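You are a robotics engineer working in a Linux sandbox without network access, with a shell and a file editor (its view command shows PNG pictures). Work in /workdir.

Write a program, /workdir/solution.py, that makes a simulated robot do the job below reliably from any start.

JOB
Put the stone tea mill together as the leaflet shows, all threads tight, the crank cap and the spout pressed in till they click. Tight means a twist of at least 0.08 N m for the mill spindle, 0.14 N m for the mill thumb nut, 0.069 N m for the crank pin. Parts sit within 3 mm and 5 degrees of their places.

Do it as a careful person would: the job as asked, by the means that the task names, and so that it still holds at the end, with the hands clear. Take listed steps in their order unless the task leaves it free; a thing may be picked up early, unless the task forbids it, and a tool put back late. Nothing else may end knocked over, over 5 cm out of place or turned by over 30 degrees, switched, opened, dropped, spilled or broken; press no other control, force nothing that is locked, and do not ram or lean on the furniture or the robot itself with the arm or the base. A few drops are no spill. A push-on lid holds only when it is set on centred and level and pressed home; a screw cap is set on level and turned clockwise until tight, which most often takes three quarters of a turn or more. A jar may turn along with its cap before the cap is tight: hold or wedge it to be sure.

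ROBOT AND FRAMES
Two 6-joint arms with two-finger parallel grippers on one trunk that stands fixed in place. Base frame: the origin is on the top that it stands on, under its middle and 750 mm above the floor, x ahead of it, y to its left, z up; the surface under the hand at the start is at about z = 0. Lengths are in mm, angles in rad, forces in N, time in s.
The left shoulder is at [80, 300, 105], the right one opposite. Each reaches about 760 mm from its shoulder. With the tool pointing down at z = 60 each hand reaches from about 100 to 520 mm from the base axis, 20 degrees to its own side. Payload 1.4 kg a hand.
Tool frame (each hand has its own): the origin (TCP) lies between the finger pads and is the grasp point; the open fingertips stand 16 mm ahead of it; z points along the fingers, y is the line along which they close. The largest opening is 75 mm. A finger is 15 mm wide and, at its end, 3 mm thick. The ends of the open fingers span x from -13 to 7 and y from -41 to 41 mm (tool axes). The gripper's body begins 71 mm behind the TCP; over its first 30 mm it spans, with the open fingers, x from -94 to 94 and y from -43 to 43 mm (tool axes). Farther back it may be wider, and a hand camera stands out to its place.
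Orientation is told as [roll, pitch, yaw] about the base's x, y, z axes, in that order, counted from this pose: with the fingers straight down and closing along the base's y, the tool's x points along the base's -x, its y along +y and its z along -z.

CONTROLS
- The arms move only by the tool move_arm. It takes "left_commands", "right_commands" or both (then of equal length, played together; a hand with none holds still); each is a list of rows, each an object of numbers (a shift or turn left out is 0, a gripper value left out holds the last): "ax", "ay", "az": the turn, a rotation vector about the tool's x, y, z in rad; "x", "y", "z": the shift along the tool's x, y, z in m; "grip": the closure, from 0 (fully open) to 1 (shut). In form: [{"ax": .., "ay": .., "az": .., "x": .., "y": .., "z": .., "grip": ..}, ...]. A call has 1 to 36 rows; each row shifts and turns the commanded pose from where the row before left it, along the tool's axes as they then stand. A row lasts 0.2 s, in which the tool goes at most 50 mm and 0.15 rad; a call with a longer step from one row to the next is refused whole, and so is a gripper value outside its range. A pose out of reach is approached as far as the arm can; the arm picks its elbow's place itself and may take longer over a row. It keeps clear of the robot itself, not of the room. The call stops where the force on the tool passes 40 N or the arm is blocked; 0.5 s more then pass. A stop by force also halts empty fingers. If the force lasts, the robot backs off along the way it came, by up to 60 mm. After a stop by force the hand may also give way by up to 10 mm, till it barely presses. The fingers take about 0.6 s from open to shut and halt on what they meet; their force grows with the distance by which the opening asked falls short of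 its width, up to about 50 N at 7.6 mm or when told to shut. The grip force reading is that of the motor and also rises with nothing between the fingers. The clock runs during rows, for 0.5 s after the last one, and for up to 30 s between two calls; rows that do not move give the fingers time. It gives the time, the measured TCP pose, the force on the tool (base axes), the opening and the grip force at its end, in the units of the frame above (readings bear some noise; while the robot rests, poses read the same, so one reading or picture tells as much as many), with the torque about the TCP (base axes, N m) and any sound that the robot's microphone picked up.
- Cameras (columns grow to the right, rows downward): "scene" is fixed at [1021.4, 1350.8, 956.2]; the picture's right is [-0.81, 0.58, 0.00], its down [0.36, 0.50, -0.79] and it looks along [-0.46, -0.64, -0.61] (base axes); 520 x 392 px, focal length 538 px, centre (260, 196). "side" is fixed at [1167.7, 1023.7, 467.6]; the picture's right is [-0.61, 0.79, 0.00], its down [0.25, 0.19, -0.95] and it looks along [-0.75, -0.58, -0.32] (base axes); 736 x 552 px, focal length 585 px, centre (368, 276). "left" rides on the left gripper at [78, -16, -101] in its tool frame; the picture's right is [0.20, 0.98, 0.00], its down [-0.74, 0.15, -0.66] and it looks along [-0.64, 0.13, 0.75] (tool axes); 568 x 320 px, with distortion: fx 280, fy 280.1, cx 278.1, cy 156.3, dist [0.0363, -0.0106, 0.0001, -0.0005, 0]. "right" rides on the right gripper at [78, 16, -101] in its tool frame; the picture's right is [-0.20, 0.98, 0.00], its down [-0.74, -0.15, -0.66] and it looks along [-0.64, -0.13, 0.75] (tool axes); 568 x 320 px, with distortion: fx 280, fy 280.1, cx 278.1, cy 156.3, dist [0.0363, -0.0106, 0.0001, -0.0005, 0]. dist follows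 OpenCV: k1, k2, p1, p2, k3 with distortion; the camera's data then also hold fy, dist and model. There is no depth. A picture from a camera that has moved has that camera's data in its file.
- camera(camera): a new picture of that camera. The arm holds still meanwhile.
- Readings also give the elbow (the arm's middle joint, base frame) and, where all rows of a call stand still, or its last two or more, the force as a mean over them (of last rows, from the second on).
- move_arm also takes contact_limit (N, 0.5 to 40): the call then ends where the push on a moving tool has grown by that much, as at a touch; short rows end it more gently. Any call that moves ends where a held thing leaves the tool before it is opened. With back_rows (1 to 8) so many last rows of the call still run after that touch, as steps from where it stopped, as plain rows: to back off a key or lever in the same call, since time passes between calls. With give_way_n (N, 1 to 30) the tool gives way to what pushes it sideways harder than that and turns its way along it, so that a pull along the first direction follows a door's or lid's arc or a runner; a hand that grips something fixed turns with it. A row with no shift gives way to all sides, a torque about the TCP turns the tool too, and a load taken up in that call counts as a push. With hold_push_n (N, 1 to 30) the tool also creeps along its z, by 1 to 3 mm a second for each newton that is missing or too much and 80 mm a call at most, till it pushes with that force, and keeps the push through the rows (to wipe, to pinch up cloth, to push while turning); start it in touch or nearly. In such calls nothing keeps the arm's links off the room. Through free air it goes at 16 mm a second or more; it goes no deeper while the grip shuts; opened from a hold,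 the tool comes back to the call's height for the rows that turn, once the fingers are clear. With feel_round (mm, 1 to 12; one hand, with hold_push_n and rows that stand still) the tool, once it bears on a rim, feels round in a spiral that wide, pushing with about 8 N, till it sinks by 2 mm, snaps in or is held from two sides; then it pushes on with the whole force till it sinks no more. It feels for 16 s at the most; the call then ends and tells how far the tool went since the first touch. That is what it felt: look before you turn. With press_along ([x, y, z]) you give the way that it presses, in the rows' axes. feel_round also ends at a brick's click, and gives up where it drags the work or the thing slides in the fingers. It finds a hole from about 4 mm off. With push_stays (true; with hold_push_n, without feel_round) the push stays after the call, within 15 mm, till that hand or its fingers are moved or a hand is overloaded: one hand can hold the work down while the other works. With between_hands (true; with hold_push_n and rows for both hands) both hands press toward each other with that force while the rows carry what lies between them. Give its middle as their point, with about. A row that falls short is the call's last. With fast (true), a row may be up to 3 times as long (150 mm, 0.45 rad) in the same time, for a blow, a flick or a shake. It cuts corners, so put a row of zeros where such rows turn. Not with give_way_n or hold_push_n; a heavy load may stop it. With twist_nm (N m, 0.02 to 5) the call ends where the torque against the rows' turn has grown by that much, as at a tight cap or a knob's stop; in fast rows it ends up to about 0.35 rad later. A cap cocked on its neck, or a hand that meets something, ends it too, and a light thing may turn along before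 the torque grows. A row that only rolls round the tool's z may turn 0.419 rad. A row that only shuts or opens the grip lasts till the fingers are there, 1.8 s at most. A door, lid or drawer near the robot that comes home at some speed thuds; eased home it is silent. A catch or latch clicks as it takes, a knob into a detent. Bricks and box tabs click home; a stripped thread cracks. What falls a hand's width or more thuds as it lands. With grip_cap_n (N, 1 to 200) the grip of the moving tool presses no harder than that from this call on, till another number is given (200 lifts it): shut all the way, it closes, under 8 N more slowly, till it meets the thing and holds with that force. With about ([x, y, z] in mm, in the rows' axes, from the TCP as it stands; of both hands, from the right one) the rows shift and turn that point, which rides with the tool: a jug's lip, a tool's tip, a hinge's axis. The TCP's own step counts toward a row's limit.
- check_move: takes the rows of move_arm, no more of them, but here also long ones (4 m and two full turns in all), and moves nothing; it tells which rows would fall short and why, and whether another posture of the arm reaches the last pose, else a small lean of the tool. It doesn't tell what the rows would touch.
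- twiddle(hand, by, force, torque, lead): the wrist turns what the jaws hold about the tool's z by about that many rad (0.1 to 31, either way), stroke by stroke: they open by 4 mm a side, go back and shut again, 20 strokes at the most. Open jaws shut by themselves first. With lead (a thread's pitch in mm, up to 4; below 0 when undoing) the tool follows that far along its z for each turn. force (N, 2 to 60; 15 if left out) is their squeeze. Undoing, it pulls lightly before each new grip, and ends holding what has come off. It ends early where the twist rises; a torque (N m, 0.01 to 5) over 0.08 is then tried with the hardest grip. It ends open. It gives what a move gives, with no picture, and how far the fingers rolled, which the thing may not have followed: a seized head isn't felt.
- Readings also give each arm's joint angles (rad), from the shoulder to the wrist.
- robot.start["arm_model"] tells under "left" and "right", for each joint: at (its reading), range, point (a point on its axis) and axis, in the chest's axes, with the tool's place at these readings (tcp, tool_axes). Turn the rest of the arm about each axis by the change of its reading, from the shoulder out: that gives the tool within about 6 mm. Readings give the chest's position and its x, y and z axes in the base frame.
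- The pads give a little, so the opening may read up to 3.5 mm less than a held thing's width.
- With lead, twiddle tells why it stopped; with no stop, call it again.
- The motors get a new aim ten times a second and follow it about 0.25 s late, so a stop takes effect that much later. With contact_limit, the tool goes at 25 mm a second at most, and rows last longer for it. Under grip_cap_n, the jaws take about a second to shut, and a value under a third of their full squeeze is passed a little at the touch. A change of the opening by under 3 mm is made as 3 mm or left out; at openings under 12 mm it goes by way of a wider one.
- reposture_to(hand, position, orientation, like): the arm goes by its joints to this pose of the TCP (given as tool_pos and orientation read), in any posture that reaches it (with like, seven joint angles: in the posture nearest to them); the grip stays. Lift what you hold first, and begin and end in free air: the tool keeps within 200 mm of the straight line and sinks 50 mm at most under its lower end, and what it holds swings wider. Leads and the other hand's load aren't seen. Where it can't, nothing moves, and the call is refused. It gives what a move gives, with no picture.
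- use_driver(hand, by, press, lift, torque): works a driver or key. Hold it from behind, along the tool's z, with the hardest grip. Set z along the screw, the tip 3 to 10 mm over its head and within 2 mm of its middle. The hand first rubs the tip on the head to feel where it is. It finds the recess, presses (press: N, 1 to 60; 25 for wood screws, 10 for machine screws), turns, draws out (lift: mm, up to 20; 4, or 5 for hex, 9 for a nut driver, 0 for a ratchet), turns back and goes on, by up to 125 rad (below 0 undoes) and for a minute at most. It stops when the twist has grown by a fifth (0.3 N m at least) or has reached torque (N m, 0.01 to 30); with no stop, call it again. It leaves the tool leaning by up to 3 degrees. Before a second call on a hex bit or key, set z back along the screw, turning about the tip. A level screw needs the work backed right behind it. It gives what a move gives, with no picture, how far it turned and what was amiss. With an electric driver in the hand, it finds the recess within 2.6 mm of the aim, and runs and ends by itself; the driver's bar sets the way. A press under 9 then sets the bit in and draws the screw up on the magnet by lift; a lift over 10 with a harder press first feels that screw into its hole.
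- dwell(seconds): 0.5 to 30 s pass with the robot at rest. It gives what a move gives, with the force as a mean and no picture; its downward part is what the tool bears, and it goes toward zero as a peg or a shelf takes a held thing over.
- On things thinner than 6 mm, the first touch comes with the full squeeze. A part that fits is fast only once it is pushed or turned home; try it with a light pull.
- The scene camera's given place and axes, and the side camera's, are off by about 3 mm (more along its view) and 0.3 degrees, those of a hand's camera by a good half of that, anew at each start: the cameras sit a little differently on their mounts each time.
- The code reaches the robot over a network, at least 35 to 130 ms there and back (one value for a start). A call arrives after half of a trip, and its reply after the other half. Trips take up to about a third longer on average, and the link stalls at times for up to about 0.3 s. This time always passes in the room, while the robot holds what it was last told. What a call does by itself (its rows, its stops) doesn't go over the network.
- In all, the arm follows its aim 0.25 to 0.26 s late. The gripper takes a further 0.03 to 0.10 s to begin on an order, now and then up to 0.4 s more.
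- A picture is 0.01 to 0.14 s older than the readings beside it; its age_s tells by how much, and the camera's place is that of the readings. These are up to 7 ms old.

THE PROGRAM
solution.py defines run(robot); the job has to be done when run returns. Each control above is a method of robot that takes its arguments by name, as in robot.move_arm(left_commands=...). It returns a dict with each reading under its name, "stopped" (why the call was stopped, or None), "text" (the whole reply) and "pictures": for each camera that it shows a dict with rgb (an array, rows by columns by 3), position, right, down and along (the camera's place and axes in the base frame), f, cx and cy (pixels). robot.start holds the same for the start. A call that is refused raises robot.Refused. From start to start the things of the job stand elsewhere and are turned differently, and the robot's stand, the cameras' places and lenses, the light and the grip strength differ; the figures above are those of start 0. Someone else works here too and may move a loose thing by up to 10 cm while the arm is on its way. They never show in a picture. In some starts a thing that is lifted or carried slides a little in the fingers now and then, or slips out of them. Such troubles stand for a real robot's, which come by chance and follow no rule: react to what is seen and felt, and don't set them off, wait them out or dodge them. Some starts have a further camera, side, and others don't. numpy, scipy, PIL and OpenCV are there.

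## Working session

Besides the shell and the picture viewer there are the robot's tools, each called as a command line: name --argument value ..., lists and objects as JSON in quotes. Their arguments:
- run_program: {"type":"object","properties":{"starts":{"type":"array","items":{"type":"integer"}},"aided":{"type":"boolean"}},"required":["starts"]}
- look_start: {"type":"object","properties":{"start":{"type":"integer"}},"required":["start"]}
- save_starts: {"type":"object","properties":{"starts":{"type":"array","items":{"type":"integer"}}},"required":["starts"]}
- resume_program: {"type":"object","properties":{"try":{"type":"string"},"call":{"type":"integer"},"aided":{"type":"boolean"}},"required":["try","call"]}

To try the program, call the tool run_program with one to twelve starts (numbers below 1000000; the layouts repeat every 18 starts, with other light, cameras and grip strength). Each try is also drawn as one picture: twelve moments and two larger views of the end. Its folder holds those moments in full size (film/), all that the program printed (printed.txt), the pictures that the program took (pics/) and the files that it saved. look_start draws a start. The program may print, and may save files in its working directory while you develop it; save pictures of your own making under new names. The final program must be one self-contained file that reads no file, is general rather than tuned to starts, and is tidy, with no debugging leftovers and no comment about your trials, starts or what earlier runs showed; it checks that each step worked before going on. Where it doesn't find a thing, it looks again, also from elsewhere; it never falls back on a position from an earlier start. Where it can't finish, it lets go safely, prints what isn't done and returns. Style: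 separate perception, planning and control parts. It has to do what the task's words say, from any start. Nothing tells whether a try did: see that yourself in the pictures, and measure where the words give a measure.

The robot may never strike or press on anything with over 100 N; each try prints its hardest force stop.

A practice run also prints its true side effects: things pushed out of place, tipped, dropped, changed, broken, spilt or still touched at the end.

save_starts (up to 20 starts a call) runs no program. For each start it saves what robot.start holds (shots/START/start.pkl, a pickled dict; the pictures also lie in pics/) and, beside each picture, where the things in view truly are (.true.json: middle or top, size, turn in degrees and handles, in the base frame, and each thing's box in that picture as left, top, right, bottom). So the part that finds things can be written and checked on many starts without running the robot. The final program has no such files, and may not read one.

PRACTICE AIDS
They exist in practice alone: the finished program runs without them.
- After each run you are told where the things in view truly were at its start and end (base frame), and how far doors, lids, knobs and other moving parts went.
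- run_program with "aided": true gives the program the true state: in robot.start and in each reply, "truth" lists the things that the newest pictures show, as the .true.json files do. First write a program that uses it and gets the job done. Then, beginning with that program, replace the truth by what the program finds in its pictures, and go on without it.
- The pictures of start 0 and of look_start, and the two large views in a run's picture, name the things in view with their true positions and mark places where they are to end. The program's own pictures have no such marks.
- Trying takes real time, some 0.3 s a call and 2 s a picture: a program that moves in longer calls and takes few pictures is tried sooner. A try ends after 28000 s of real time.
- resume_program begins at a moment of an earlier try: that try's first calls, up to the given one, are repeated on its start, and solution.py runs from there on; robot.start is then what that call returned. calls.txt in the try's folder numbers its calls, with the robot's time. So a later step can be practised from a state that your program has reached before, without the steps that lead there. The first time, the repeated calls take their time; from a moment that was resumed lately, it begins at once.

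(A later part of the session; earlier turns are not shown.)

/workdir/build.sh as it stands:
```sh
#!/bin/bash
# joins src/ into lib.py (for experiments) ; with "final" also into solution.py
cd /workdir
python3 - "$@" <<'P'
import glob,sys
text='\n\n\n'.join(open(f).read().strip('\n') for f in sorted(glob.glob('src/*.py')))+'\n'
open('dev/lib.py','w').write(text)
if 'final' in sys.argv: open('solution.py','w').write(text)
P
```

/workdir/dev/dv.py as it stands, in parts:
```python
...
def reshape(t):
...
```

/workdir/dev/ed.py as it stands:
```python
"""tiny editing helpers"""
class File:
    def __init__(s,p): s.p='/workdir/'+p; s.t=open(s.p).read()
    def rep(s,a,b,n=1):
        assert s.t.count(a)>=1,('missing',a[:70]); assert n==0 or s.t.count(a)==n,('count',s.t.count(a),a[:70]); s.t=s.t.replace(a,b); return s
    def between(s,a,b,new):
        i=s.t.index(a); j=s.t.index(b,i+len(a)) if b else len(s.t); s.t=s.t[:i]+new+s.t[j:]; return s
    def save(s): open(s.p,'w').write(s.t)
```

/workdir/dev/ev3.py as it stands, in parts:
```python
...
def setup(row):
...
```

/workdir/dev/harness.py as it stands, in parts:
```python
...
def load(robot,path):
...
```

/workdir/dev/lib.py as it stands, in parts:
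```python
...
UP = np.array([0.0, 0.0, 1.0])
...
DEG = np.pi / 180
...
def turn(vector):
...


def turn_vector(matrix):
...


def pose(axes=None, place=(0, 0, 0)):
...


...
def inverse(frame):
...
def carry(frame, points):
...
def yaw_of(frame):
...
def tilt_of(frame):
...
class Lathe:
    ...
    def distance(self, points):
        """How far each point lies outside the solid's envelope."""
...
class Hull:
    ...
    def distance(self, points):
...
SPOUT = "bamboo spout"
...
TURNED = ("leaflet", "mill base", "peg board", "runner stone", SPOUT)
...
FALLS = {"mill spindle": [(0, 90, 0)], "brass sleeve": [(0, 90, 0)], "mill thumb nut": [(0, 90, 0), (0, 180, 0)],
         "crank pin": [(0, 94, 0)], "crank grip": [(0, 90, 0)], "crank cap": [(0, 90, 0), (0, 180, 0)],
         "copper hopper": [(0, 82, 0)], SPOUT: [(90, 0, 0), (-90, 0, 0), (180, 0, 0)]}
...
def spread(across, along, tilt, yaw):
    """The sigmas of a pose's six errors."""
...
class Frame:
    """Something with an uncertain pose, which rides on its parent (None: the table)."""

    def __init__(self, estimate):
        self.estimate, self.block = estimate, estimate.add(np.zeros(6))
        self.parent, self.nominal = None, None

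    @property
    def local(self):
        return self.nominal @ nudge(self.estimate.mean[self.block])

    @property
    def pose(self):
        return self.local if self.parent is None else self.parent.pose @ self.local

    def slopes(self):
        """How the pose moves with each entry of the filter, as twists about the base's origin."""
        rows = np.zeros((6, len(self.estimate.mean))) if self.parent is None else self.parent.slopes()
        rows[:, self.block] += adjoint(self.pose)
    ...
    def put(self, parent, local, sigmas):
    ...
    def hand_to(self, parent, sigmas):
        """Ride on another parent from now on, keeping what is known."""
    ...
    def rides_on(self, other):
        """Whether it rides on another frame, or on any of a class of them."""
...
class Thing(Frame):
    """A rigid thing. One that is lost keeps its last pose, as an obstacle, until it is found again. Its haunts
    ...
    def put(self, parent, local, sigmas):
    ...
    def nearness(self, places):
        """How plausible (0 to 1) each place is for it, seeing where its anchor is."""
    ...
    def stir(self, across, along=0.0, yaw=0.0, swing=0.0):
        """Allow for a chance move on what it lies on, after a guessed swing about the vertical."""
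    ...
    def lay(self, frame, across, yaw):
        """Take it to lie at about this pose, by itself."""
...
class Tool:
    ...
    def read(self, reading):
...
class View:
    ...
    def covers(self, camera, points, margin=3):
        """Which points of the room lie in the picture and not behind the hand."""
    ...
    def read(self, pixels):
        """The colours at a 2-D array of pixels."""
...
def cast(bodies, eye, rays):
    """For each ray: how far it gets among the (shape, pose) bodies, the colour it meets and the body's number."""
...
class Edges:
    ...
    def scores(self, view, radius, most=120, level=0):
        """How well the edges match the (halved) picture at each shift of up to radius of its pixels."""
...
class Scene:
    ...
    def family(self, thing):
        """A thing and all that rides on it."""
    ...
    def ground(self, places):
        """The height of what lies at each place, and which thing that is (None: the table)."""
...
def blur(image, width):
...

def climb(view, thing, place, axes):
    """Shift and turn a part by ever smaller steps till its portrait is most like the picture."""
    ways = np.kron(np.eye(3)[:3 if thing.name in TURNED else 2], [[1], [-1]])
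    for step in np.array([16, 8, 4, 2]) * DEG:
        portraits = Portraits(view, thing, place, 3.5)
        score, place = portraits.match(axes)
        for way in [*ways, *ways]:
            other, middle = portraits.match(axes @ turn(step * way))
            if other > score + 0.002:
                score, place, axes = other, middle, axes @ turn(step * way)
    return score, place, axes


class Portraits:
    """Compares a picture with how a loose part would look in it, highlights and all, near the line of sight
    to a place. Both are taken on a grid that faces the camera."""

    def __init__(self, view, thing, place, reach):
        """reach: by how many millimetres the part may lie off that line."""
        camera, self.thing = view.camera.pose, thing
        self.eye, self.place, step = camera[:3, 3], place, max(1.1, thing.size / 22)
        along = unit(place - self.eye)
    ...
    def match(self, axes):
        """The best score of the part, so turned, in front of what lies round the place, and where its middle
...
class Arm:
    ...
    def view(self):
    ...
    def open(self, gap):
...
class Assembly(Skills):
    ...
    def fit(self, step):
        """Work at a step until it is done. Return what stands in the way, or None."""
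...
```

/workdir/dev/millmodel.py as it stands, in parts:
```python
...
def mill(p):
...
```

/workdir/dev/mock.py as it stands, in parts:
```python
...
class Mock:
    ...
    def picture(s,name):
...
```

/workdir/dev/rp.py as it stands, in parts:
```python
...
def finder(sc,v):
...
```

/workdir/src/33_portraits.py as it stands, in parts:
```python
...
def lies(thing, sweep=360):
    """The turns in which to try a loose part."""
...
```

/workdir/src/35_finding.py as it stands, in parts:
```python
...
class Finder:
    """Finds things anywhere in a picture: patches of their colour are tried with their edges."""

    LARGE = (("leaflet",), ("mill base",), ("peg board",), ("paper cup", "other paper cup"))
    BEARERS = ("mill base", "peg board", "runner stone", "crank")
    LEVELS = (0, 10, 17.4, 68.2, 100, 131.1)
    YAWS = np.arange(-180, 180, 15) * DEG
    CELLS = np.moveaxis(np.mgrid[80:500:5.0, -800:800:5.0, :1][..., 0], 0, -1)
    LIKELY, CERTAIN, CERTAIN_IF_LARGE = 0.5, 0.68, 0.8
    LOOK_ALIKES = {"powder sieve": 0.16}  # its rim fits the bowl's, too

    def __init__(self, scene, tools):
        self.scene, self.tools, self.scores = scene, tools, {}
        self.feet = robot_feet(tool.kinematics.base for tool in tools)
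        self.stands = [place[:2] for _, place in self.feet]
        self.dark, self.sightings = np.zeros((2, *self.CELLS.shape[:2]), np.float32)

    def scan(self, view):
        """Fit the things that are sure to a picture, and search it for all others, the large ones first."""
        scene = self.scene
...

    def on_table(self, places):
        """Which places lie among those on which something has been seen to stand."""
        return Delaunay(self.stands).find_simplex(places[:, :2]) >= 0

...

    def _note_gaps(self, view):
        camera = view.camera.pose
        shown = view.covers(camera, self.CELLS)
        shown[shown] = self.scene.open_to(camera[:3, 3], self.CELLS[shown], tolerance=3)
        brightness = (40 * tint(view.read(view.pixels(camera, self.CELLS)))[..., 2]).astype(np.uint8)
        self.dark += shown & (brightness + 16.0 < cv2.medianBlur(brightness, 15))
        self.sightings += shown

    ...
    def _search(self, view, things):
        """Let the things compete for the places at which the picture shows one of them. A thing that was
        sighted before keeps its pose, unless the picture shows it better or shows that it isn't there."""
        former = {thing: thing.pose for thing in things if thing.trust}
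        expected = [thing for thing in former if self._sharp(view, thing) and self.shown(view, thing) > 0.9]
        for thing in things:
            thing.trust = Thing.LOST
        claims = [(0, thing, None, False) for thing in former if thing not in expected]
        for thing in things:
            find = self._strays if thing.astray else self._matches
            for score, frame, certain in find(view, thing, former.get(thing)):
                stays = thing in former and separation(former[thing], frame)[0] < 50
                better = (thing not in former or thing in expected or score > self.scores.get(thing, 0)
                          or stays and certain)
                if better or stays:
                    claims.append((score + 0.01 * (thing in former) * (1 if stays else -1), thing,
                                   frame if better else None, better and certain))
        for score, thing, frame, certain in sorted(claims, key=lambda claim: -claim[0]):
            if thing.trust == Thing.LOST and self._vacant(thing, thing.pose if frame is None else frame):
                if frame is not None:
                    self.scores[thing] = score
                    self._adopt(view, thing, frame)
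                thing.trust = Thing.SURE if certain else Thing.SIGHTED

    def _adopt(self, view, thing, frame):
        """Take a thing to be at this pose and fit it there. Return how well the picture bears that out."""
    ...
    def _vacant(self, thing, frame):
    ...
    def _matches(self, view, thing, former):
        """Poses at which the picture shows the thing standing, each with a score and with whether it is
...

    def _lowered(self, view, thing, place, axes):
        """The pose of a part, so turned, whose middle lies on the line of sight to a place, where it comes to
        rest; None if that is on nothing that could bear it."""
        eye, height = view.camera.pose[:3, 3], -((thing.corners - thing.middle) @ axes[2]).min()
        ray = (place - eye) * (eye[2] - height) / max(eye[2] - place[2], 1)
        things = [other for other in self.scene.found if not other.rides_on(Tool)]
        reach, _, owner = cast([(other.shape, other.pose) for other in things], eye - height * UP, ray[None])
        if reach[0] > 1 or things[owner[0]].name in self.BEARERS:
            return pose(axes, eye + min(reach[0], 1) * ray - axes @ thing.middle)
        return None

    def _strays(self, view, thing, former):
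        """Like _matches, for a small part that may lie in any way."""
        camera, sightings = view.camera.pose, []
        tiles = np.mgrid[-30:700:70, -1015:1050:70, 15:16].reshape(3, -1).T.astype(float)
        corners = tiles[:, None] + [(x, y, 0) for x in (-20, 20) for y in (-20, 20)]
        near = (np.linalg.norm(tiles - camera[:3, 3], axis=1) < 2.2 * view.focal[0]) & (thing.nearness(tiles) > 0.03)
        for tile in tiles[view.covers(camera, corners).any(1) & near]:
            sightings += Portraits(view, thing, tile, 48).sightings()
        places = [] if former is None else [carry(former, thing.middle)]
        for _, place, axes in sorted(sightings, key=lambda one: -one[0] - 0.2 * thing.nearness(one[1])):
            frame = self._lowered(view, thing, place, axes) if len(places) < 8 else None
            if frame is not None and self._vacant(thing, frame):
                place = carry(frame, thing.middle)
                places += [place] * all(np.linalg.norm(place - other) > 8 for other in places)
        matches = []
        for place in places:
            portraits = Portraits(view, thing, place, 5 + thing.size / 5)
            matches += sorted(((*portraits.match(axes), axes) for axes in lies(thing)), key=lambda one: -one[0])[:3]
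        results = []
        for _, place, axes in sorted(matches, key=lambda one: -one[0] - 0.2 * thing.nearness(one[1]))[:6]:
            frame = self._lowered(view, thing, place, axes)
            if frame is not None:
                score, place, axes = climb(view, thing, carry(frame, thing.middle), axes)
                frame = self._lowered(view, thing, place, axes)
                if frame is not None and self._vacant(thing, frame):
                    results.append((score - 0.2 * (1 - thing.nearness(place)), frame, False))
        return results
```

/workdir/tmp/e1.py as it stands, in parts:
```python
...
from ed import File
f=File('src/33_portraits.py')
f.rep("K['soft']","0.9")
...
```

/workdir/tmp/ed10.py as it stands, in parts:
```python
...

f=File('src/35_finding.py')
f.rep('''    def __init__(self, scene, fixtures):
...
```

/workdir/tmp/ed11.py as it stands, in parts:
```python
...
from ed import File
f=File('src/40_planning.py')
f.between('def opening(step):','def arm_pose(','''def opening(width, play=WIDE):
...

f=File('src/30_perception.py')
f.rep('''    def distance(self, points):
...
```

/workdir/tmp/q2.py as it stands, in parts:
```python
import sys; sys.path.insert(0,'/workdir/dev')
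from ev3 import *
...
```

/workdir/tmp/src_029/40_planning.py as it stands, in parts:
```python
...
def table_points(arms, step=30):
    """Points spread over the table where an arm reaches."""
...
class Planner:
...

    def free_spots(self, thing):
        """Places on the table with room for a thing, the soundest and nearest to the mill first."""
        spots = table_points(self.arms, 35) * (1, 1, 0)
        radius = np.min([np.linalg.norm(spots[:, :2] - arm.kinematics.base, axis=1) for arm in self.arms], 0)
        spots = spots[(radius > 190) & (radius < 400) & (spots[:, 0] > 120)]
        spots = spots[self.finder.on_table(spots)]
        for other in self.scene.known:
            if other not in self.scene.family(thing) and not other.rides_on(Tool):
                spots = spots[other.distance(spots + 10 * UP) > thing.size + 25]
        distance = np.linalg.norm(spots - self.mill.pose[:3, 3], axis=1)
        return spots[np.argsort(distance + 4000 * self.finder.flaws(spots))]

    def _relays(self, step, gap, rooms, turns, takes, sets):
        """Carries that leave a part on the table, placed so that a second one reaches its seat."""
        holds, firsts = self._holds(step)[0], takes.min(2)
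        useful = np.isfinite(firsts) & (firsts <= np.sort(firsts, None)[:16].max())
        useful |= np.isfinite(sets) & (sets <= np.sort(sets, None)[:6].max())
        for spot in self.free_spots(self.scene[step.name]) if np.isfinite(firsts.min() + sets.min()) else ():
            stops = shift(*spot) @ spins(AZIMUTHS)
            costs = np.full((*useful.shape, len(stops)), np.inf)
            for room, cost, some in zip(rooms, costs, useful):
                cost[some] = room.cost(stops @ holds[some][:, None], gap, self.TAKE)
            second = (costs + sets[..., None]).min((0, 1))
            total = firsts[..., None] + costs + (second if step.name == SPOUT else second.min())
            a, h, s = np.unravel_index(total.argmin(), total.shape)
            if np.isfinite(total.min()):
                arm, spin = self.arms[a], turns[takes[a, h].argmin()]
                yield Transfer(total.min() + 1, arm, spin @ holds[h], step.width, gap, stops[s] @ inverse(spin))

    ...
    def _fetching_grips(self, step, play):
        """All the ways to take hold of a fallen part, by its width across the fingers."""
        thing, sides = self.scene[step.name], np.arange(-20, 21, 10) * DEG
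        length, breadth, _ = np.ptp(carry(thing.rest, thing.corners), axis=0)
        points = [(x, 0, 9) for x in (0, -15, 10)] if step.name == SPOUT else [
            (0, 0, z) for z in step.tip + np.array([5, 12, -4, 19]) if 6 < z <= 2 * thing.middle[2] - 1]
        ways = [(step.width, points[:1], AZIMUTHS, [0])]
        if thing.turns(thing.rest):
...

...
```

View /workdir/tmp/o.png

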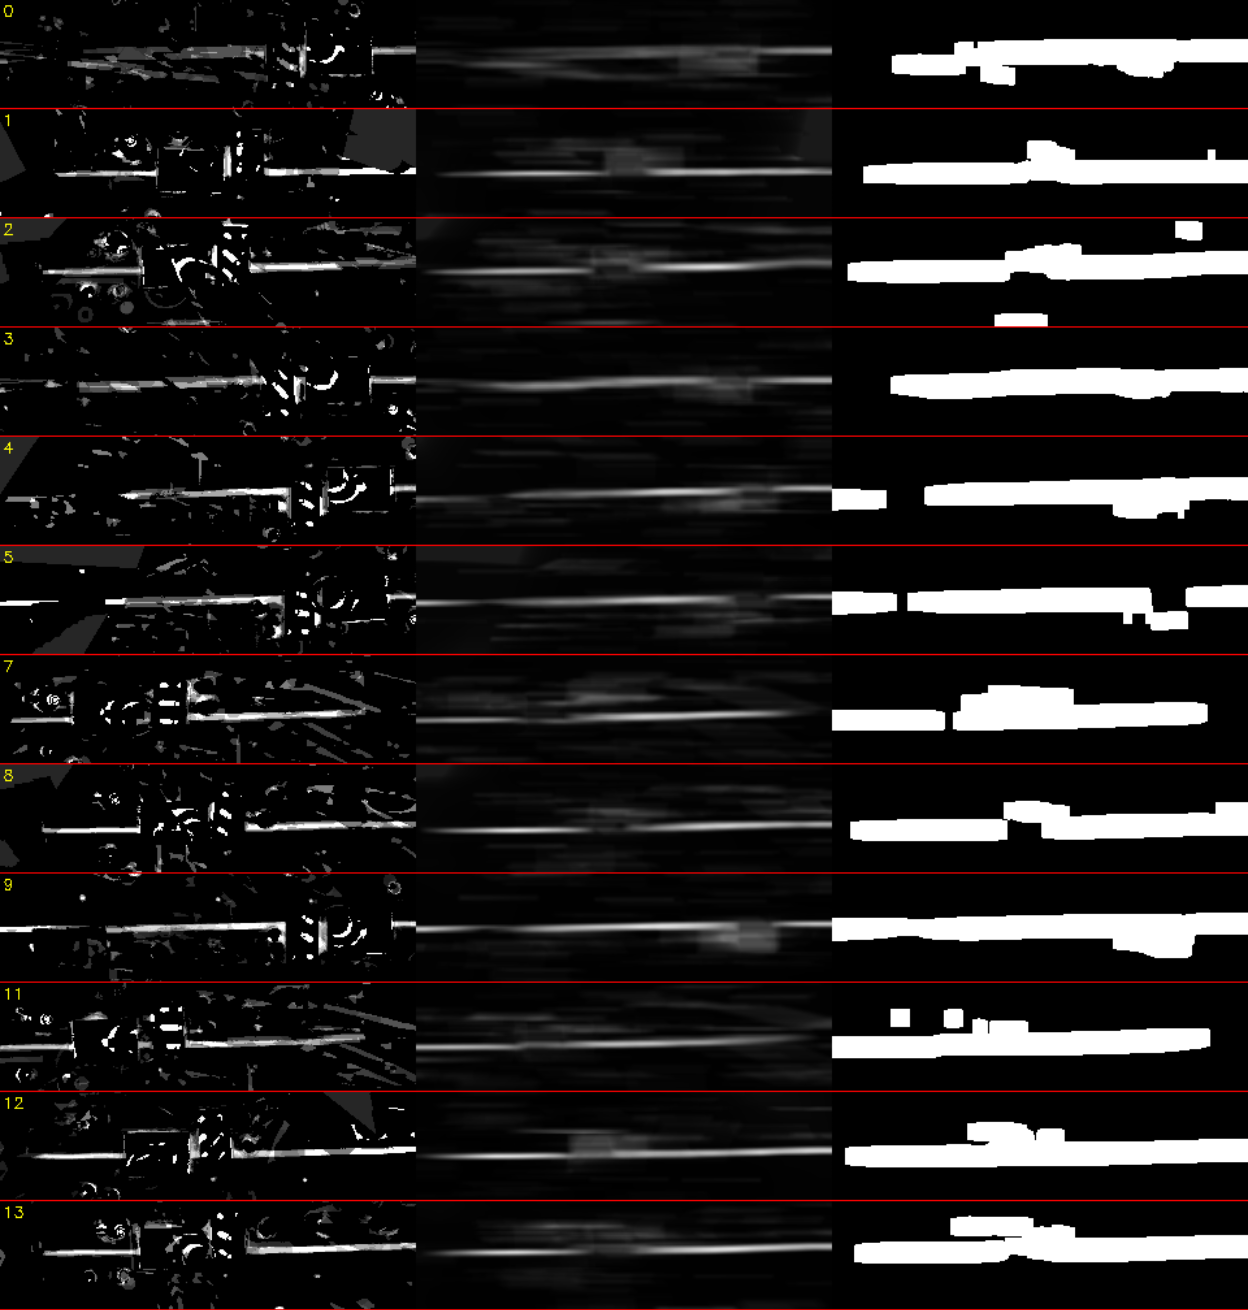

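```bash
cd /workdir && cat > tmp/e2.py <<'E'
import sys; sys.path.insert(0,'/workdir/dev')
from ed import File
f=File('src/35_finding.py')
f.between("    def on_table(self, places):","    def _note_gaps(",'''    def firm(self, places):
        """Which places lie among those on which something has been seen to stand, and away from the gaps
        between the table's planks."""
        dark, sightings = (cv2.blur(counts, (91, 3)) for counts in (self.dark, self.sightings))
        gaps = cv2.dilate(dark / (sightings + 0.3), np.ones((13, 1))) > 0.2
        cells = np.round((places - self.CELLS[0, 0])[:, :2] / 5).astype(int).clip(0, np.array(gaps.shape) - 1)
        return (Delaunay(self.stands).find_simplex(places[:, :2]) >= 0) & ~gaps[tuple(cells.T)]

''')
f.save()
f=File('src/40_planning.py')
f.between("    def free_spots(self, thing):","    def _relays(",'''    def free_spots(self, thing):
        """Places on the table with room for a thing, those nearest to the mill and not cramped first."""
        spots = table_points(self.arms, 35) * (1, 1, 0)
        radius = np.min([np.linalg.norm(spots[:, :2] - arm.kinematics.base, axis=1) for arm in self.arms], 0)
        spots = spots[(radius > 170) & (radius < 430) & (spots[:, 0] > 120) & self.finder.firm(spots)]
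        others = [other for other in self.scene.known
                  if other not in self.scene.family(thing) and not other.rides_on(Tool)]
        room = np.min([other.distance(spots + 10 * UP) for other in others], 0) - thing.size
        demerits = np.linalg.norm(spots - self.mill.pose[:3, 3], axis=1) + 25 * np.maximum(25 - room, 0)
        return spots[np.argsort(demerits)][room[np.argsort(demerits)] > 8]

''')
f.rep("""        length, breadth, _ = np.ptp(carry(thing.rest, thing.corners), axis=0)
""","""        length, breadth = np.ptp(thing.corners, axis=0).max(), np.ptp(carry(thing.rest, thing.corners)[:, 1])
""")
f.save()
E
grep -n "length, breadth" -A12 src/40_planning.py; cat tmp/p11.out; ls -la tmp/p11.pkl
```

```text
384:        length, breadth, _ = np.ptp(carry(thing.rest, thing.corners), axis=0)
385-        points = [(x, 0, 9) for x in (0, -15, 10)] if step.name == SPOUT else [
386-            (0, 0, z) for z in step.tip + np.array([5, 12, -4, 19]) if 6 < z <= 2 * thing.middle[2] - 1]
387-        ways = [(step.width, points[:1], AZIMUTHS, [0])]
388-        if thing.turns(thing.rest):
389-            yaws = np.array([-20, 0, 20, 160, 180, 200]) * DEG
390-            ways = [(breadth if step.name == SPOUT else step.width, points, yaws, sides),
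391-                    (length, [thing.middle], [-np.pi / 2, np.pi / 2], sides)]
392-        for width, *way in ways:
393-            yield width, *self._grips(thing, opening(width, play), *way)
394-
395-    def _rightings(self, step, play):
396-        """Carries in which the hand rolls a fallen part about the line along which the fingers close, and othersls: cannot access 'tmp/p11.pkl': No such file or directory
```

```bash
cd /workdir && python3 - <<'E'
s=open('tmp/e2.py').read()
i=s.index('f.rep("""        length, breadth')
s=s[:i]+'''f.between("        length, breadth, _ = np.ptp(","        ways = [(step.width, points[:1]","""        length, breadth = 2 * thing.middle[2], step.width
        points = [(0, 0, z) for z in step.tip + np.array([5, 12, -4, 19]) if 6 < z <= length - 1]
        if step.name == SPOUT:
            length, breadth, _ = np.ptp(carry(thing.rest, thing.corners), axis=0)
            points = [(x, 0, 9) for x in (0, -15, 10)]
""")
f.rep("""            ways = [(breadth if step.name == SPOUT else step.width, points, yaws, sides),
                    (length, [thing.middle], [-np.pi / 2, np.pi / 2], sides)]
""","""            ways = [(breadth, points, yaws, sides), (length, [thing.middle], [-np.pi / 2, np.pi / 2], sides)]
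""")
f.save()
'''
open('tmp/e2.py','w').write(s)
E
python3 tmp/e2.py; sleep 420; ls -la tmp/p11.pkl
```

```text
ls: cannot access 'tmp/p11.pkl': No such file or directory
```

```bash
cd /workdir; ls -la tmp/p11.pkl; cat tmp/p11.out; ps aux | grep -c "p11.py"; grep -n "def firm" -A9 src/35_finding.py; grep -n "def free_spots" -A12 src/40_planning.py; grep -n "def _fetching_grips" -A16 src/40_planning.py
```

```text
4
48:    def firm(self, places):
49-        """Which places lie among those on which something has been seen to stand, and away from the gaps
50-        between the table's planks."""
51-        dark, sightings = (cv2.blur(counts, (91, 3)) for counts in (self.dark, self.sightings))
52-        gaps = cv2.dilate(dark / (sightings + 0.3), np.ones((13, 1))) > 0.2
53-        cells = np.round((places - self.CELLS[0, 0])[:, :2] / 5).astype(int).clip(0, np.array(gaps.shape) - 1)
54-        return (Delaunay(self.stands).find_simplex(places[:, :2]) >= 0) & ~gaps[tuple(cells.T)]
55-
56-    def _note_gaps(self, view):
57-        camera = view.camera.pose
326:    def free_spots(self, thing):
327-        """Places on the table with room for a thing, those nearest to the mill and not cramped first."""
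328-        spots = table_points(self.arms, 35) * (1, 1, 0)
329-        radius = np.min([np.linalg.norm(spots[:, :2] - arm.kinematics.base, axis=1) for arm in self.arms], 0)
330-        spots = spots[(radius > 170) & (radius < 430) & (spots[:, 0] > 120) & self.finder.firm(spots)]
331-        others = [other for other in self.scene.known
332-                  if other not in self.scene.family(thing) and not other.rides_on(Tool)]
333-        room = np.min([other.distance(spots + 10 * UP) for other in others], 0) - thing.size
334-        demerits = np.linalg.norm(spots - self.mill.pose[:3, 3], axis=1) + 25 * np.maximum(25 - room, 0)
335-        return spots[np.argsort(demerits)][room[np.argsort(demerits)] > 8]
336-
337-    def _relays(self, step, gap, rooms, turns, takes, sets):
338-        """Carries that leave a part on the table, placed so that a second one reaches its seat."""
380:    def _fetching_grips(self, step, play):
381-        """All the ways to take hold of a fallen part, by its width across the fingers."""
382-        thing, sides = self.scene[step.name], np.arange(-20, 21, 10) * DEG
383-        length, breadth = 2 * thing.middle[2], step.width
384-        points = [(0, 0, z) for z in step.tip + np.array([5, 12, -4, 19]) if 6 < z <= length - 1]
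385-        if step.name == SPOUT:
386-            length, breadth, _ = np.ptp(carry(thing.rest, thing.corners), axis=0)
387-            points = [(x, 0, 9) for x in (0, -15, 10)]
388-        ways = [(step.width, points[:1], AZIMUTHS, [0])]
389-        if thing.turns(thing.rest):
390-            yaws = np.array([-20, 0, 20, 160, 180, 200]) * DEG
391-            ways = [(breadth, points, yaws, sides), (length, [thing.middle], [-np.pi / 2, np.pi / 2], sides)]
392-        for width, *way in ways:
393-            yield width, *self._grips(thing, opening(width, play), *way)
394-
395-    def _rightings(self, step, play):
396-        """Carries in which the hand rolls a fallen part about the line along which the fingers close, and othersls: cannot access 'tmp/p11.pkl': No such file or directory
```

```bash
cd /workdir && cat > tmp/p12.py <<'E'
import sys; sys.path.insert(0,'/workdir/dev')
from ev3 import *
R=pickle.load(open('/workdir/tmp/p11.pkl','rb'))
def best(M,ok):
    m=max([m for m in M if m[1]==ok],key=lambda m:m[0],default=None)
    return '' if m is None else ('%.0f%s'%(100*m[0],'!'*m[3])+('t%.0f'%(tilt_of(m[2])/DEG) if tilt_of(m[2])>.05 else ''))
for k,g in itertools.groupby(R,lambda r:r[0][0]):
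    g=list(g); print(k,'z%.0f'%g[0][0][4][2],' | '.join(('%.0f:'%r[5] if r[6] else 'hid:')+' E %s/%s P %s/%s'%(best(e[0],True),best(e[0],False),best(p[0],True),best(p[0],False)) for r,(e,p) in g))
print('cpu',np.mean([[e[1],p[1]] for r,(e,p) in R],0))
E
for i in $(seq 56); do [ -f tmp/p11.pkl ] && break; sleep 10; done; python3 tmp/p12.py
```

```text
nut0@81 z18 510: E /44 P /52t12 | 526: E / P /45t11 | 397: E / P /47t12 | 396: E / P /50t16 | hid: E / P /54t151
grip1@41 z32 428: E 85!/ P 86/50t82
pin1@80 z17 523: E / P 91t94/61t102 | 418: E / P 90t94/56t110 | 528: E /51 P 94t94/57t94 | 489: E / P 90t90/64t96 | hid: E / P /53t90
sleeve1@167 z8 448: E / P /43t86 | 496: E / P 53t90/41t82 | 451: E / P /47t90 | 564: E / P /48t86 | hid: E / P /38t90
spindle1@495 z40 397: E 64/ P /58t100 | 468: E 64!/ P 48t4/50t86
nut2@56 z18 448: E 83!/ P 85t13/45t86
nut2@96 z18 521: E 81!/ P 81t19/50t164 | 499: E /59 P /81t16 | hid: E /62 P /84t8
cap2@155 z18 426: E 97!/ P 92t4/54t88
cap2@173 z18 462: E 94!/ P 95t9/44t90
grip2@241 z32 412: E 80!/ P 86/42t90
pin2@279 z43 422: E /44 P 74/54t102 | 392: E / P 71t4/57t112 | 466: E 88!/ P 78/51t100
sleeve2@342 z32 432: E 44/ P 79t11/38t82
spindle2@419 z40 441: E /51 P 61/57t80
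hopper2@469 z25 530: E 67/ P 67/ | 415: E 77!/ P 52t4/ | hid: E / P /
cap3@69 z18 406: E / P 86t90/55t110 | 425: E /59 P 88t88/61t98 | 474: E / P 85t8/61t82 | 484: E / P 90t92/53t90 | hid: E /48 P /52t125
spout3@133 z9 524: E 71!/ P 84t11/59t90
grip3@174 z32 359: E 80!/ P 84/
pin3@213 z43 355: E / P 73/58t88
sleeve3@251 z30 365: E 55/ P 72/27t98
spout3@289 z9 442: E / P /71t88 | 485: E / P 78t14/67t86 | 414: E / P /65t86 | 402: E / P 76t16/69t78 | hid: E / P /71t162
nut4@48 z18 406: E / P 77t8/49t170 | 509: E 51/ P 82t4/62t20 | 521: E / P 80t6/52t173 | 435: E 66!/ P 84t6/47t90 | hid: E / P /41t18
nut4@82 z11 434: E / P 77t16/45t26 | 492: E 57/ P 80t11/52t174 | 534: E / P 69t108/50t162 | 525: E 48/ P 70t4/ | hid: E /44 P /
cap4@340 z10 598: E / P 61t94/57t109 | 560: E / P 59t98/53t114 | 582: E / P 60t90/53t174 | hid: E / P /66t80
nut5@41 z18 395: E / P 81t4/49t20 | 499: E / P 80t6/58t168 | 457: E 75!/ P 85t13/51t78 | hid: E / P /26t155
cap5@98 z10 433: E /49 P 76t92/49t70 | 556: E /53 P 73t90/52t98 | 451: E 54/ P 76t90/49t82 | 550: E / P 74t90/52t106 | hid: E / P /50t82
spout5@378 z9 481: E 87!/ P 83t6/69t167 | hid: E / P /68t169
grip5@419 z32 390: E 86!/ P 86/34t86
pin5@459 z17 390: E / P 90t94/57t96 | 407: E / P 89t102/50t110 | 472: E / P 73t96/58t120 | 405: E / P 89t102/49t76
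nut7@77 z18 395: E 69!/ P 79t6/51t169
nut7@95 z18 412: E 73!/ P 77t17/44t22
cap7@134 z18 404: E 95!/ P 84t4/59t88
cap7@152 z18 402: E 102!/ P 93t8/57t49
spout7@190 z9 hid: E / P /71t110
pin7@365 z43 380: E / P 79/59t70 | 393: E / P /63t110 | 393: E / P /64t106 | hid: E / P /46t86
sleeve7@420 z11 441: E / P 73t90/ | 458: E / P 76t86/46t90 | 542: E / P 74t94/ | 531: E / P 76t74/ | hid: E / P /35t94
nut8@32 z18 374: E / P 81/51t172 | 483: E / P 76t8/45t21 | 448: E 75!/ P 79t16/42t20 | hid: E / P /55t74
nut8@68 z18 516: E 65!/ P 78t16/47t160
cap8@107 z18 432: E 98!/ P 92/56t90
cap8@125 z8 425: E / P 82t180/57t102 | 556: E / P 75t172/59t74 | 446: E / P 86t174/47t90 | 390: E / P 81t176/47t86 | hid: E / P /52t98
spout8@312 z9 408: E 88!/ P 71t4/60t98 | hid: E / P /69t164
grip8@354 z22 415: E / P 88t90/ | 494: E / P 92t88/53t82
pin8@437 z43 338: E 67/ P 61t11/57t84 | 371: E / P 76/58t94
sleeve8@482 z30 430: E 67!/ P 65/48t82
spout8@524 z9 563: E / P 83t66/61t78 | 430: E / P 88t163/69t88 | 533: E / P 90t109/ | 517: E / P 85t117/ | hid: E / P /69t59
spindle9@91 z40 380: E / P /69t100
hopper9@129 z29 517: E / P 71t82/
nut9@229 z18 394: E 51/50 P 83t8/40t90
nut9@247 z18 436: E 60!/ P 86t8/45t86
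cap9@287 z10 415: E / P 79t90/50t104 | 509: E / P 85t86/64t74 | 467: E / P 83t86/62t74 | 400: E 45/ P 81t90/52t105 | hid: E / P /34t92
spout9@469 z9 543: E 62/ P 81t3/53t88
sleeve11@63 z30 386: E 67!/ P 81/44t106
spout11@101 z9 435: E 85!/ P 69t8/66t98
spindle11@139 z40 378: E / P 58/57t86 | 429: E 63/ P 57/61t86 | 427: E / P 51/56t98 | 507: E 76!/ P 51t10/54t118
hopper11@188 z28 526: E / P 66t88/
nut11@383 z18 397: E 45/ P 81t7/45t98 | 409: E 58/ P 82t4/43t90
nut11@404 z18 501: E 81!/ P 85t9/52t178
cap11@442 z18 420: E 85!/ P 91t10/63t90
cap11@460 z10 463: E /44 P 82t90/57t88 | 528: E / P 83t90/47t90 | 458: E / P 83t94/47t176 | 428: E / P 87t90/58t90 | hid: E / P /52t82
nut12@79 z18 402: E / P 79t16/51t25 | 582: E 69!/ P 77t14/49t169
nut12@100 z18 415: E 56/ P 83t8/ | 448: E 88!/ P 83t6/46t174
cap12@145 z18 401: E 103!/ P 89t9/51t86
cap12@163 z10 482: E / P 73t74/56t92 | 541: E / P 75t24/62t90 | 487: E / P 74t84/52t88 | 441: E / P 82t74/54t164 | hid: E / P /55t90
spout12@324 z9 564: E 58/ P 77/66t94
grip12@384 z32 387: E 84!/ P 84/48t82
pin12@422 z23 405: E / P 81t100/58t100 | 498: E / P /51t108 | 486: E / P 75t60/61t106 | 447: E / P 90t100/59t70
sleeve12@506 z30 397: E 56/ P 77/35t90
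grip13@67 z22 438: E / P 92t86/
pin13@259 z43 403: E / P 76/61t138 | 487: E 70!/ P 66/59t102
sleeve13@300 z-1 429: E / P /39t74 | 452: E / P /51t86 | 544: E / P /39t86 | hid: E / P /46t94
cpu [ 0.44 12.99]
```

```bash
cd /workdir && cat > tmp/e3.py <<'E'
import sys; sys.path.insert(0,'/workdir/dev')
from ed import File
f=File('src/33_portraits.py')
f.between("def climb(","class Portraits:",'''def climb(view, thing, place, axes):
    """Shift and turn a part by ever smaller steps till its portrait is most like the picture. It is taken to lie
    flat unless it clearly looks tilted."""
    ways = np.kron(np.eye(3)[:3 if thing.name in TURNED else 2], [[1], [-1]])
    for step in np.array([16, 8, 4, 2]) * DEG:
        portraits = Portraits(view, thing, place, 3.5)
        score, place = portraits.match(axes)
        for way in [*ways, *ways]:
            other, middle = portraits.match(axes @ turn(step * way))
            if other > score + 0.002:
                score, place, axes = other, middle, axes @ turn(step * way)
    rest = thing.rest_near(axes)[:3, :3]
    flat = turn(UP * yaw_of(axes @ rest.T)) @ rest
    other, middle = portraits.match(flat)
    return (score, middle, flat) if other > score - SNAP else (score, place, axes)


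''')
f.t+="\n\nSNAP = 0.05\n"
f.save()
f=File('src/30_perception.py')
f.rep('''    @property
    def rest(self):
        return max(self.rests, key=lambda rest: rest[2, :3] @ self.pose[2, :3])
''','''    def rest_near(self, axes):
        return max(self.rests, key=lambda rest: rest[2, :3] @ axes[2, :3])

    @property
    def rest(self):
        return self.rest_near(self.pose)
''')
f.save()
E
python3 tmp/e3.py; ./build.sh; cat > tmp/p13.py <<'E'
import sys; sys.path.insert(0,'/workdir/dev')
from ev3 import *
import lib
R=pickle.load(open('/workdir/tmp/p11.pkl','rb'))
lib.SNAP=-1
def job(x):
    row,(e,p)=x; m=max([m for m in p[0] if m[1]],key=lambda m:m[0],default=None)
    if not m or m[0]<.6: return None
    sc,v,F,t=setup(row); fr=m[2]; pl=carry(fr,t.middle); axes=fr[:3,:3]
    P=Portraits(v,t,pl,3.5); rest=t.rest_near(axes)[:3,:3]; flat=turn(UP*yaw_of(axes@rest.T))@rest
    return row[0],row[4][2],np.linalg.norm(turn_vector(flat.T@axes))/DEG,P.match(axes)[0]-P.match(flat)[0]
with Pool(2) as Q: out=[o for o in Q.map(job,R) if o]
for k,g in itertools.groupby(out,lambda o:o[:2]): print('%s z%.0f'%k,' '.join('%.0f°:%.0f'%(o[2],100*o[3]) for o in g),end='; ')
E
python3 tmp/p13.py
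```

```text
grip1@41 z32 0°:0; pin1@80 z17 0°:0 0°:0 0°:0 4°:0; nut2@56 z18 13°:10; nut2@96 z18 19°:13; cap2@155 z18 4°:0; cap2@173 z18 9°:1; grip2@241 z32 0°:0; pin2@279 z43 3°:3 4°:9 0°:0; sleeve2@342 z32 11°:21; spindle2@419 z40 0°:0; hopper2@469 z25 2°:5; cap3@69 z18 0°:0 2°:1 8°:1 2°:1; spout3@133 z9 11°:5; grip3@174 z32 0°:0; pin3@213 z43 0°:0; sleeve3@251 z30 2°:3; spout3@289 z9 14°:12 16°:20; nut4@48 z18 8°:3 4°:1 6°:2 6°:4; nut4@82 z11 16°:8 11°:6 20°:12 4°:1; cap4@340 z10 4°:1 0°:0; nut5@41 z18 4°:2 6°:2 13°:10; cap5@98 z10 2°:1 0°:0 0°:0 0°:0; spout5@378 z9 6°:2; grip5@419 z32 0°:0; pin5@459 z17 0°:0 8°:1 2°:1 8°:1; nut7@77 z18 6°:2; nut7@95 z18 17°:15; cap7@134 z18 4°:1; cap7@152 z18 8°:1; pin7@365 z43 0°:0; sleeve7@420 z11 0°:0 4°:1 4°:1 16°:3; nut8@32 z18 2°:0 8°:2 16°:15; nut8@68 z18 16°:10; cap8@107 z18 0°:0; cap8@125 z8 0°:0 8°:1 6°:4 4°:4; spout8@312 z9 4°:3; grip8@354 z22 0°:0 3°:1; pin8@437 z43 11°:20 0°:0; sleeve8@482 z30 0°:0; spout8@524 z9 41°:31 17°:9 27°:3 30°:23; hopper9@129 z29 0°:0; nut9@229 z18 8°:6; nut9@247 z18 8°:4; cap9@287 z10 0°:0 4°:1 4°:1 0°:0; spout9@469 z9 3°:0; sleeve11@63 z30 0°:0; spout11@101 z9 8°:2; hopper11@188 z28 7°:8; nut11@383 z18 7°:3 4°:2; nut11@404 z18 9°:5; cap11@442 z18 10°:1; cap11@460 z10 0°:0 0°:0 4°:3 0°:0; nut12@79 z18 16°:9 14°:9; nut12@100 z18 8°:9 6°:2; cap12@145 z18 9°:5; cap12@163 z10 16°:3 24°:4 6°:1 16°:10; spout12@324 z9 3°:0; grip12@384 z32 0°:0; pin12@422 z23 6°:3 34°:10 6°:1; sleeve12@506 z30 0°:0; grip13@67 z22 4°:1; pin13@259 z43 2°:2 0°:0; 
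```

```bash
cd /workdir && cat > tmp/e4.py <<'E'
import sys; sys.path.insert(0,'/workdir/dev')
from ed import File
f=File('src/33_portraits.py')
f.rep("""    return (score, middle, flat) if other > score - SNAP else (score, place, axes)
""","""    tilted = other < score - 0.05 and np.linalg.norm(turn_vector(flat.T @ axes)) > 20 * DEG
    return (score, place, axes) if tilted else (score, middle, flat)
""")
f.rep("\n\nSNAP = 0.05\n","")
f.save()
f=File('src/35_finding.py')
f.rep("""    LOOK_ALIKES = {"powder sieve": 0.16}  # its rim fits the bowl's, too
""","""    LOOK_ALIKES = {"powder sieve": 0.16}  # its rim fits the bowl's, too
    LEAST_LIKENESS = {**dict.fromkeys(FALLS, 0.62), SPOUT: 0.7}  # the boards' edges resemble the spout
""")
f.rep("""            find = self._strays if thing.astray else self._matches
            for score, frame, certain in find(view, thing, former.get(thing)):
""","""            matches = self._matches(view, thing, former.get(thing))
            if thing.astray and not any(certain for _, _, certain in matches):
                matches += self._strays(view, thing, former.get(thing))
            for score, frame, certain in matches:
""")
f.rep("""                    self.scores[thing] = score
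                    self._adopt(view, thing, frame)
""","""                    self.scores[thing] = score
                    (self._pin if thing.astray else self._adopt)(view, thing, frame)
""")
f.between("    def _strays(self, view, thing, former):",None,'''    def _strays(self, view, thing, former):
        """Like _matches, for a small part that may lie in any way."""
        camera, sightings = view.camera.pose, []
        tiles = np.mgrid[-30:700:70, -1015:1050:70, 15:16].reshape(3, -1).T.astype(float)
        corners = tiles[:, None] + [(x, y, 0) for x in (-20, 20) for y in (-20, 20)]
        near = (np.linalg.norm(tiles - camera[:3, 3], axis=1) < 2.2 * view.focal[0]) & (thing.nearness(tiles) > 0.03)
        for tile in tiles[view.covers(camera, corners).any(1) & near]:
            sightings += Portraits(view, thing, tile, 48).sightings()
        places = [] if former is None else [carry(former, thing.middle)]
        for _, place, axes in sorted(sightings, key=lambda one: -one[0] - 0.2 * thing.nearness(one[1])):
            frame = self._lowered(view, thing, place, axes) if len(places) < 8 else None
            if frame is not None:
                place = carry(frame, thing.middle)
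                places += [place] * all(np.linalg.norm(place - other) > 8 for other in places)
        fits = [self._portrayed(view, thing, *trial) for trial in self._trials(view, thing, places)[:6]]
        fits = [(score - 0.4 * (1 - thing.nearness(frame[:3, 3])), frame) for score, frame in filter(None, fits)]
        return [(score, frame, score > self.CERTAIN_IF_STRAY) for score, frame in fits if score >= self.LIKELY]

    @staticmethod
    def _trials(view, thing, places):
        """The best few ways for a part to lie near each place, as pairs of a place and a turn; the best first."""
        trials = []
        for place in places:
            if view.covers(view.camera.pose, place):
                portraits = Portraits(view, thing, place, 5 + thing.size / 5)
                trials += sorted(((*portraits.match(axes), axes) for axes in lies(thing)), key=lambda one: -one[0])[:3]
        return [trial[1:] for trial in sorted(trials, key=lambda one: -one[0] - 0.2 * thing.nearness(one[1]))]

    def _portrayed(self, view, thing, place, axes):
        """The score, on the scale of the edges' scores, and the pose that a trial leads to; None if it leads to none."""
        frame = self._lowered(view, thing, place, axes)
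        if frame is not None:
            score, place, axes = climb(view, thing, carry(frame, thing.middle), axes)
            frame = self._lowered(view, thing, place, axes)
        return None if frame is None else (self.LIKELY + 2 * (score - self.LEAST_LIKENESS[thing.name]), frame)

    def _lowered(self, view, thing, place, axes):
        """The pose of a part, so turned, whose middle lies on the line of sight to a place, where it comes to
        rest; None if that is within something or on nothing that could bear it."""
        eye, height = view.camera.pose[:3, 3], -((thing.corners - thing.middle) @ axes[2]).min()
        ray = (place - eye) * (eye[2] - height) / max(eye[2] - place[2], 1)
        things = [other for other in self.scene.found if not other.rides_on(Tool)]
        reach, _, owner = cast([(other.shape, other.pose) for other in things], eye - height * UP, ray[None])
        frame = pose(axes, eye + min(reach[0], 1) * ray - axes @ thing.middle)
        borne = reach[0] > 1 or things[owner[0]].name in self.BEARERS
        return frame if borne and self._vacant(thing, frame) else None

    def _pin(self, view, thing, frame):
        """Take a stray part to lie just where a picture shows it."""
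        thing.trust, camera = Thing.LOST, view.camera
        support = self.scene.ground(carry(frame, [thing.middle]))[1][0]
        thing.put(camera, inverse(camera.pose) @ frame, spread(0.5, 0.5, 0.01, 0))
        thing.hand_to(support, np.zeros(6))
        thing.stir(1, 0.3, 0.03)

    def refit(self, view, thing):
        """Fit a stray part's portrait to a picture, near where it lay. Tell whether it shows there."""
        trust, thing.trust, place = thing.trust, Thing.LOST, carry(thing.pose, thing.middle)
        trials = [(place, thing.pose[:3, :3]), *self._trials(view, thing, [place])]
        fits = [self._portrayed(view, thing, *trial) for trial in trials]
        score, frame = max(((fit[0] - 0.1 * (number > 0), fit[1]) for number, fit in enumerate(fits) if fit),
                           key=lambda fit: fit[0], default=(0, None))
        if score >= self.LIKELY - 0.1:
            self._pin(view, thing, frame)
        thing.trust = trust
        return score >= self.LIKELY - 0.1
''')
f.between("    def _lowered(self, view, thing, place, axes):","    def _strays(","")
f.rep("    LIKELY, CERTAIN, CERTAIN_IF_LARGE = 0.5, 0.68, 0.8\n","    LIKELY, CERTAIN, CERTAIN_IF_STRAY, CERTAIN_IF_LARGE = 0.5, 0.68, 0.74, 0.8\n")
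f.save()
E
python3 tmp/e4.py; ./build.sh; grep -n "def " src/35_finding.py; grep -h "need" keep/029_start*/log.txt | wc -l
```

```text
1:def likeness(colours, wanted):
19:    def __init__(self, scene, tools):
25:    def scan(self, view):
44:    def missed(self, view, shares):
49:    def firm(self, places):
57:    def _note_gaps(self, view):
65:    def _try_haunts(self, view, thing):
77:    def _find_crank(self, view):
91:    def _search(self, view, things):
117:    def _adopt(self, view, thing, frame):
135:    def _hold(self, view, thing):
142:    def shown(self, view, thing):
148:    def _past_arms(self, eye, points):
156:    def _sharp(view, thing):
161:    def _colour_fit(view, thing):
168:    def _vacant(self, thing, frame):
173:    def _patches(self, view, thing):
192:    def _slide(self, view, thing, frame, size, reach):
208:    def _matches(self, view, thing, former):
232:    def _strays(self, view, thing, former):
251:    def _trials(view, thing, places):
260:    def _portrayed(self, view, thing, place, axes):
268:    def _lowered(self, view, thing, place, axes):
279:    def _pin(self, view, thing, frame):
287:    def refit(self, view, thing):
610
```

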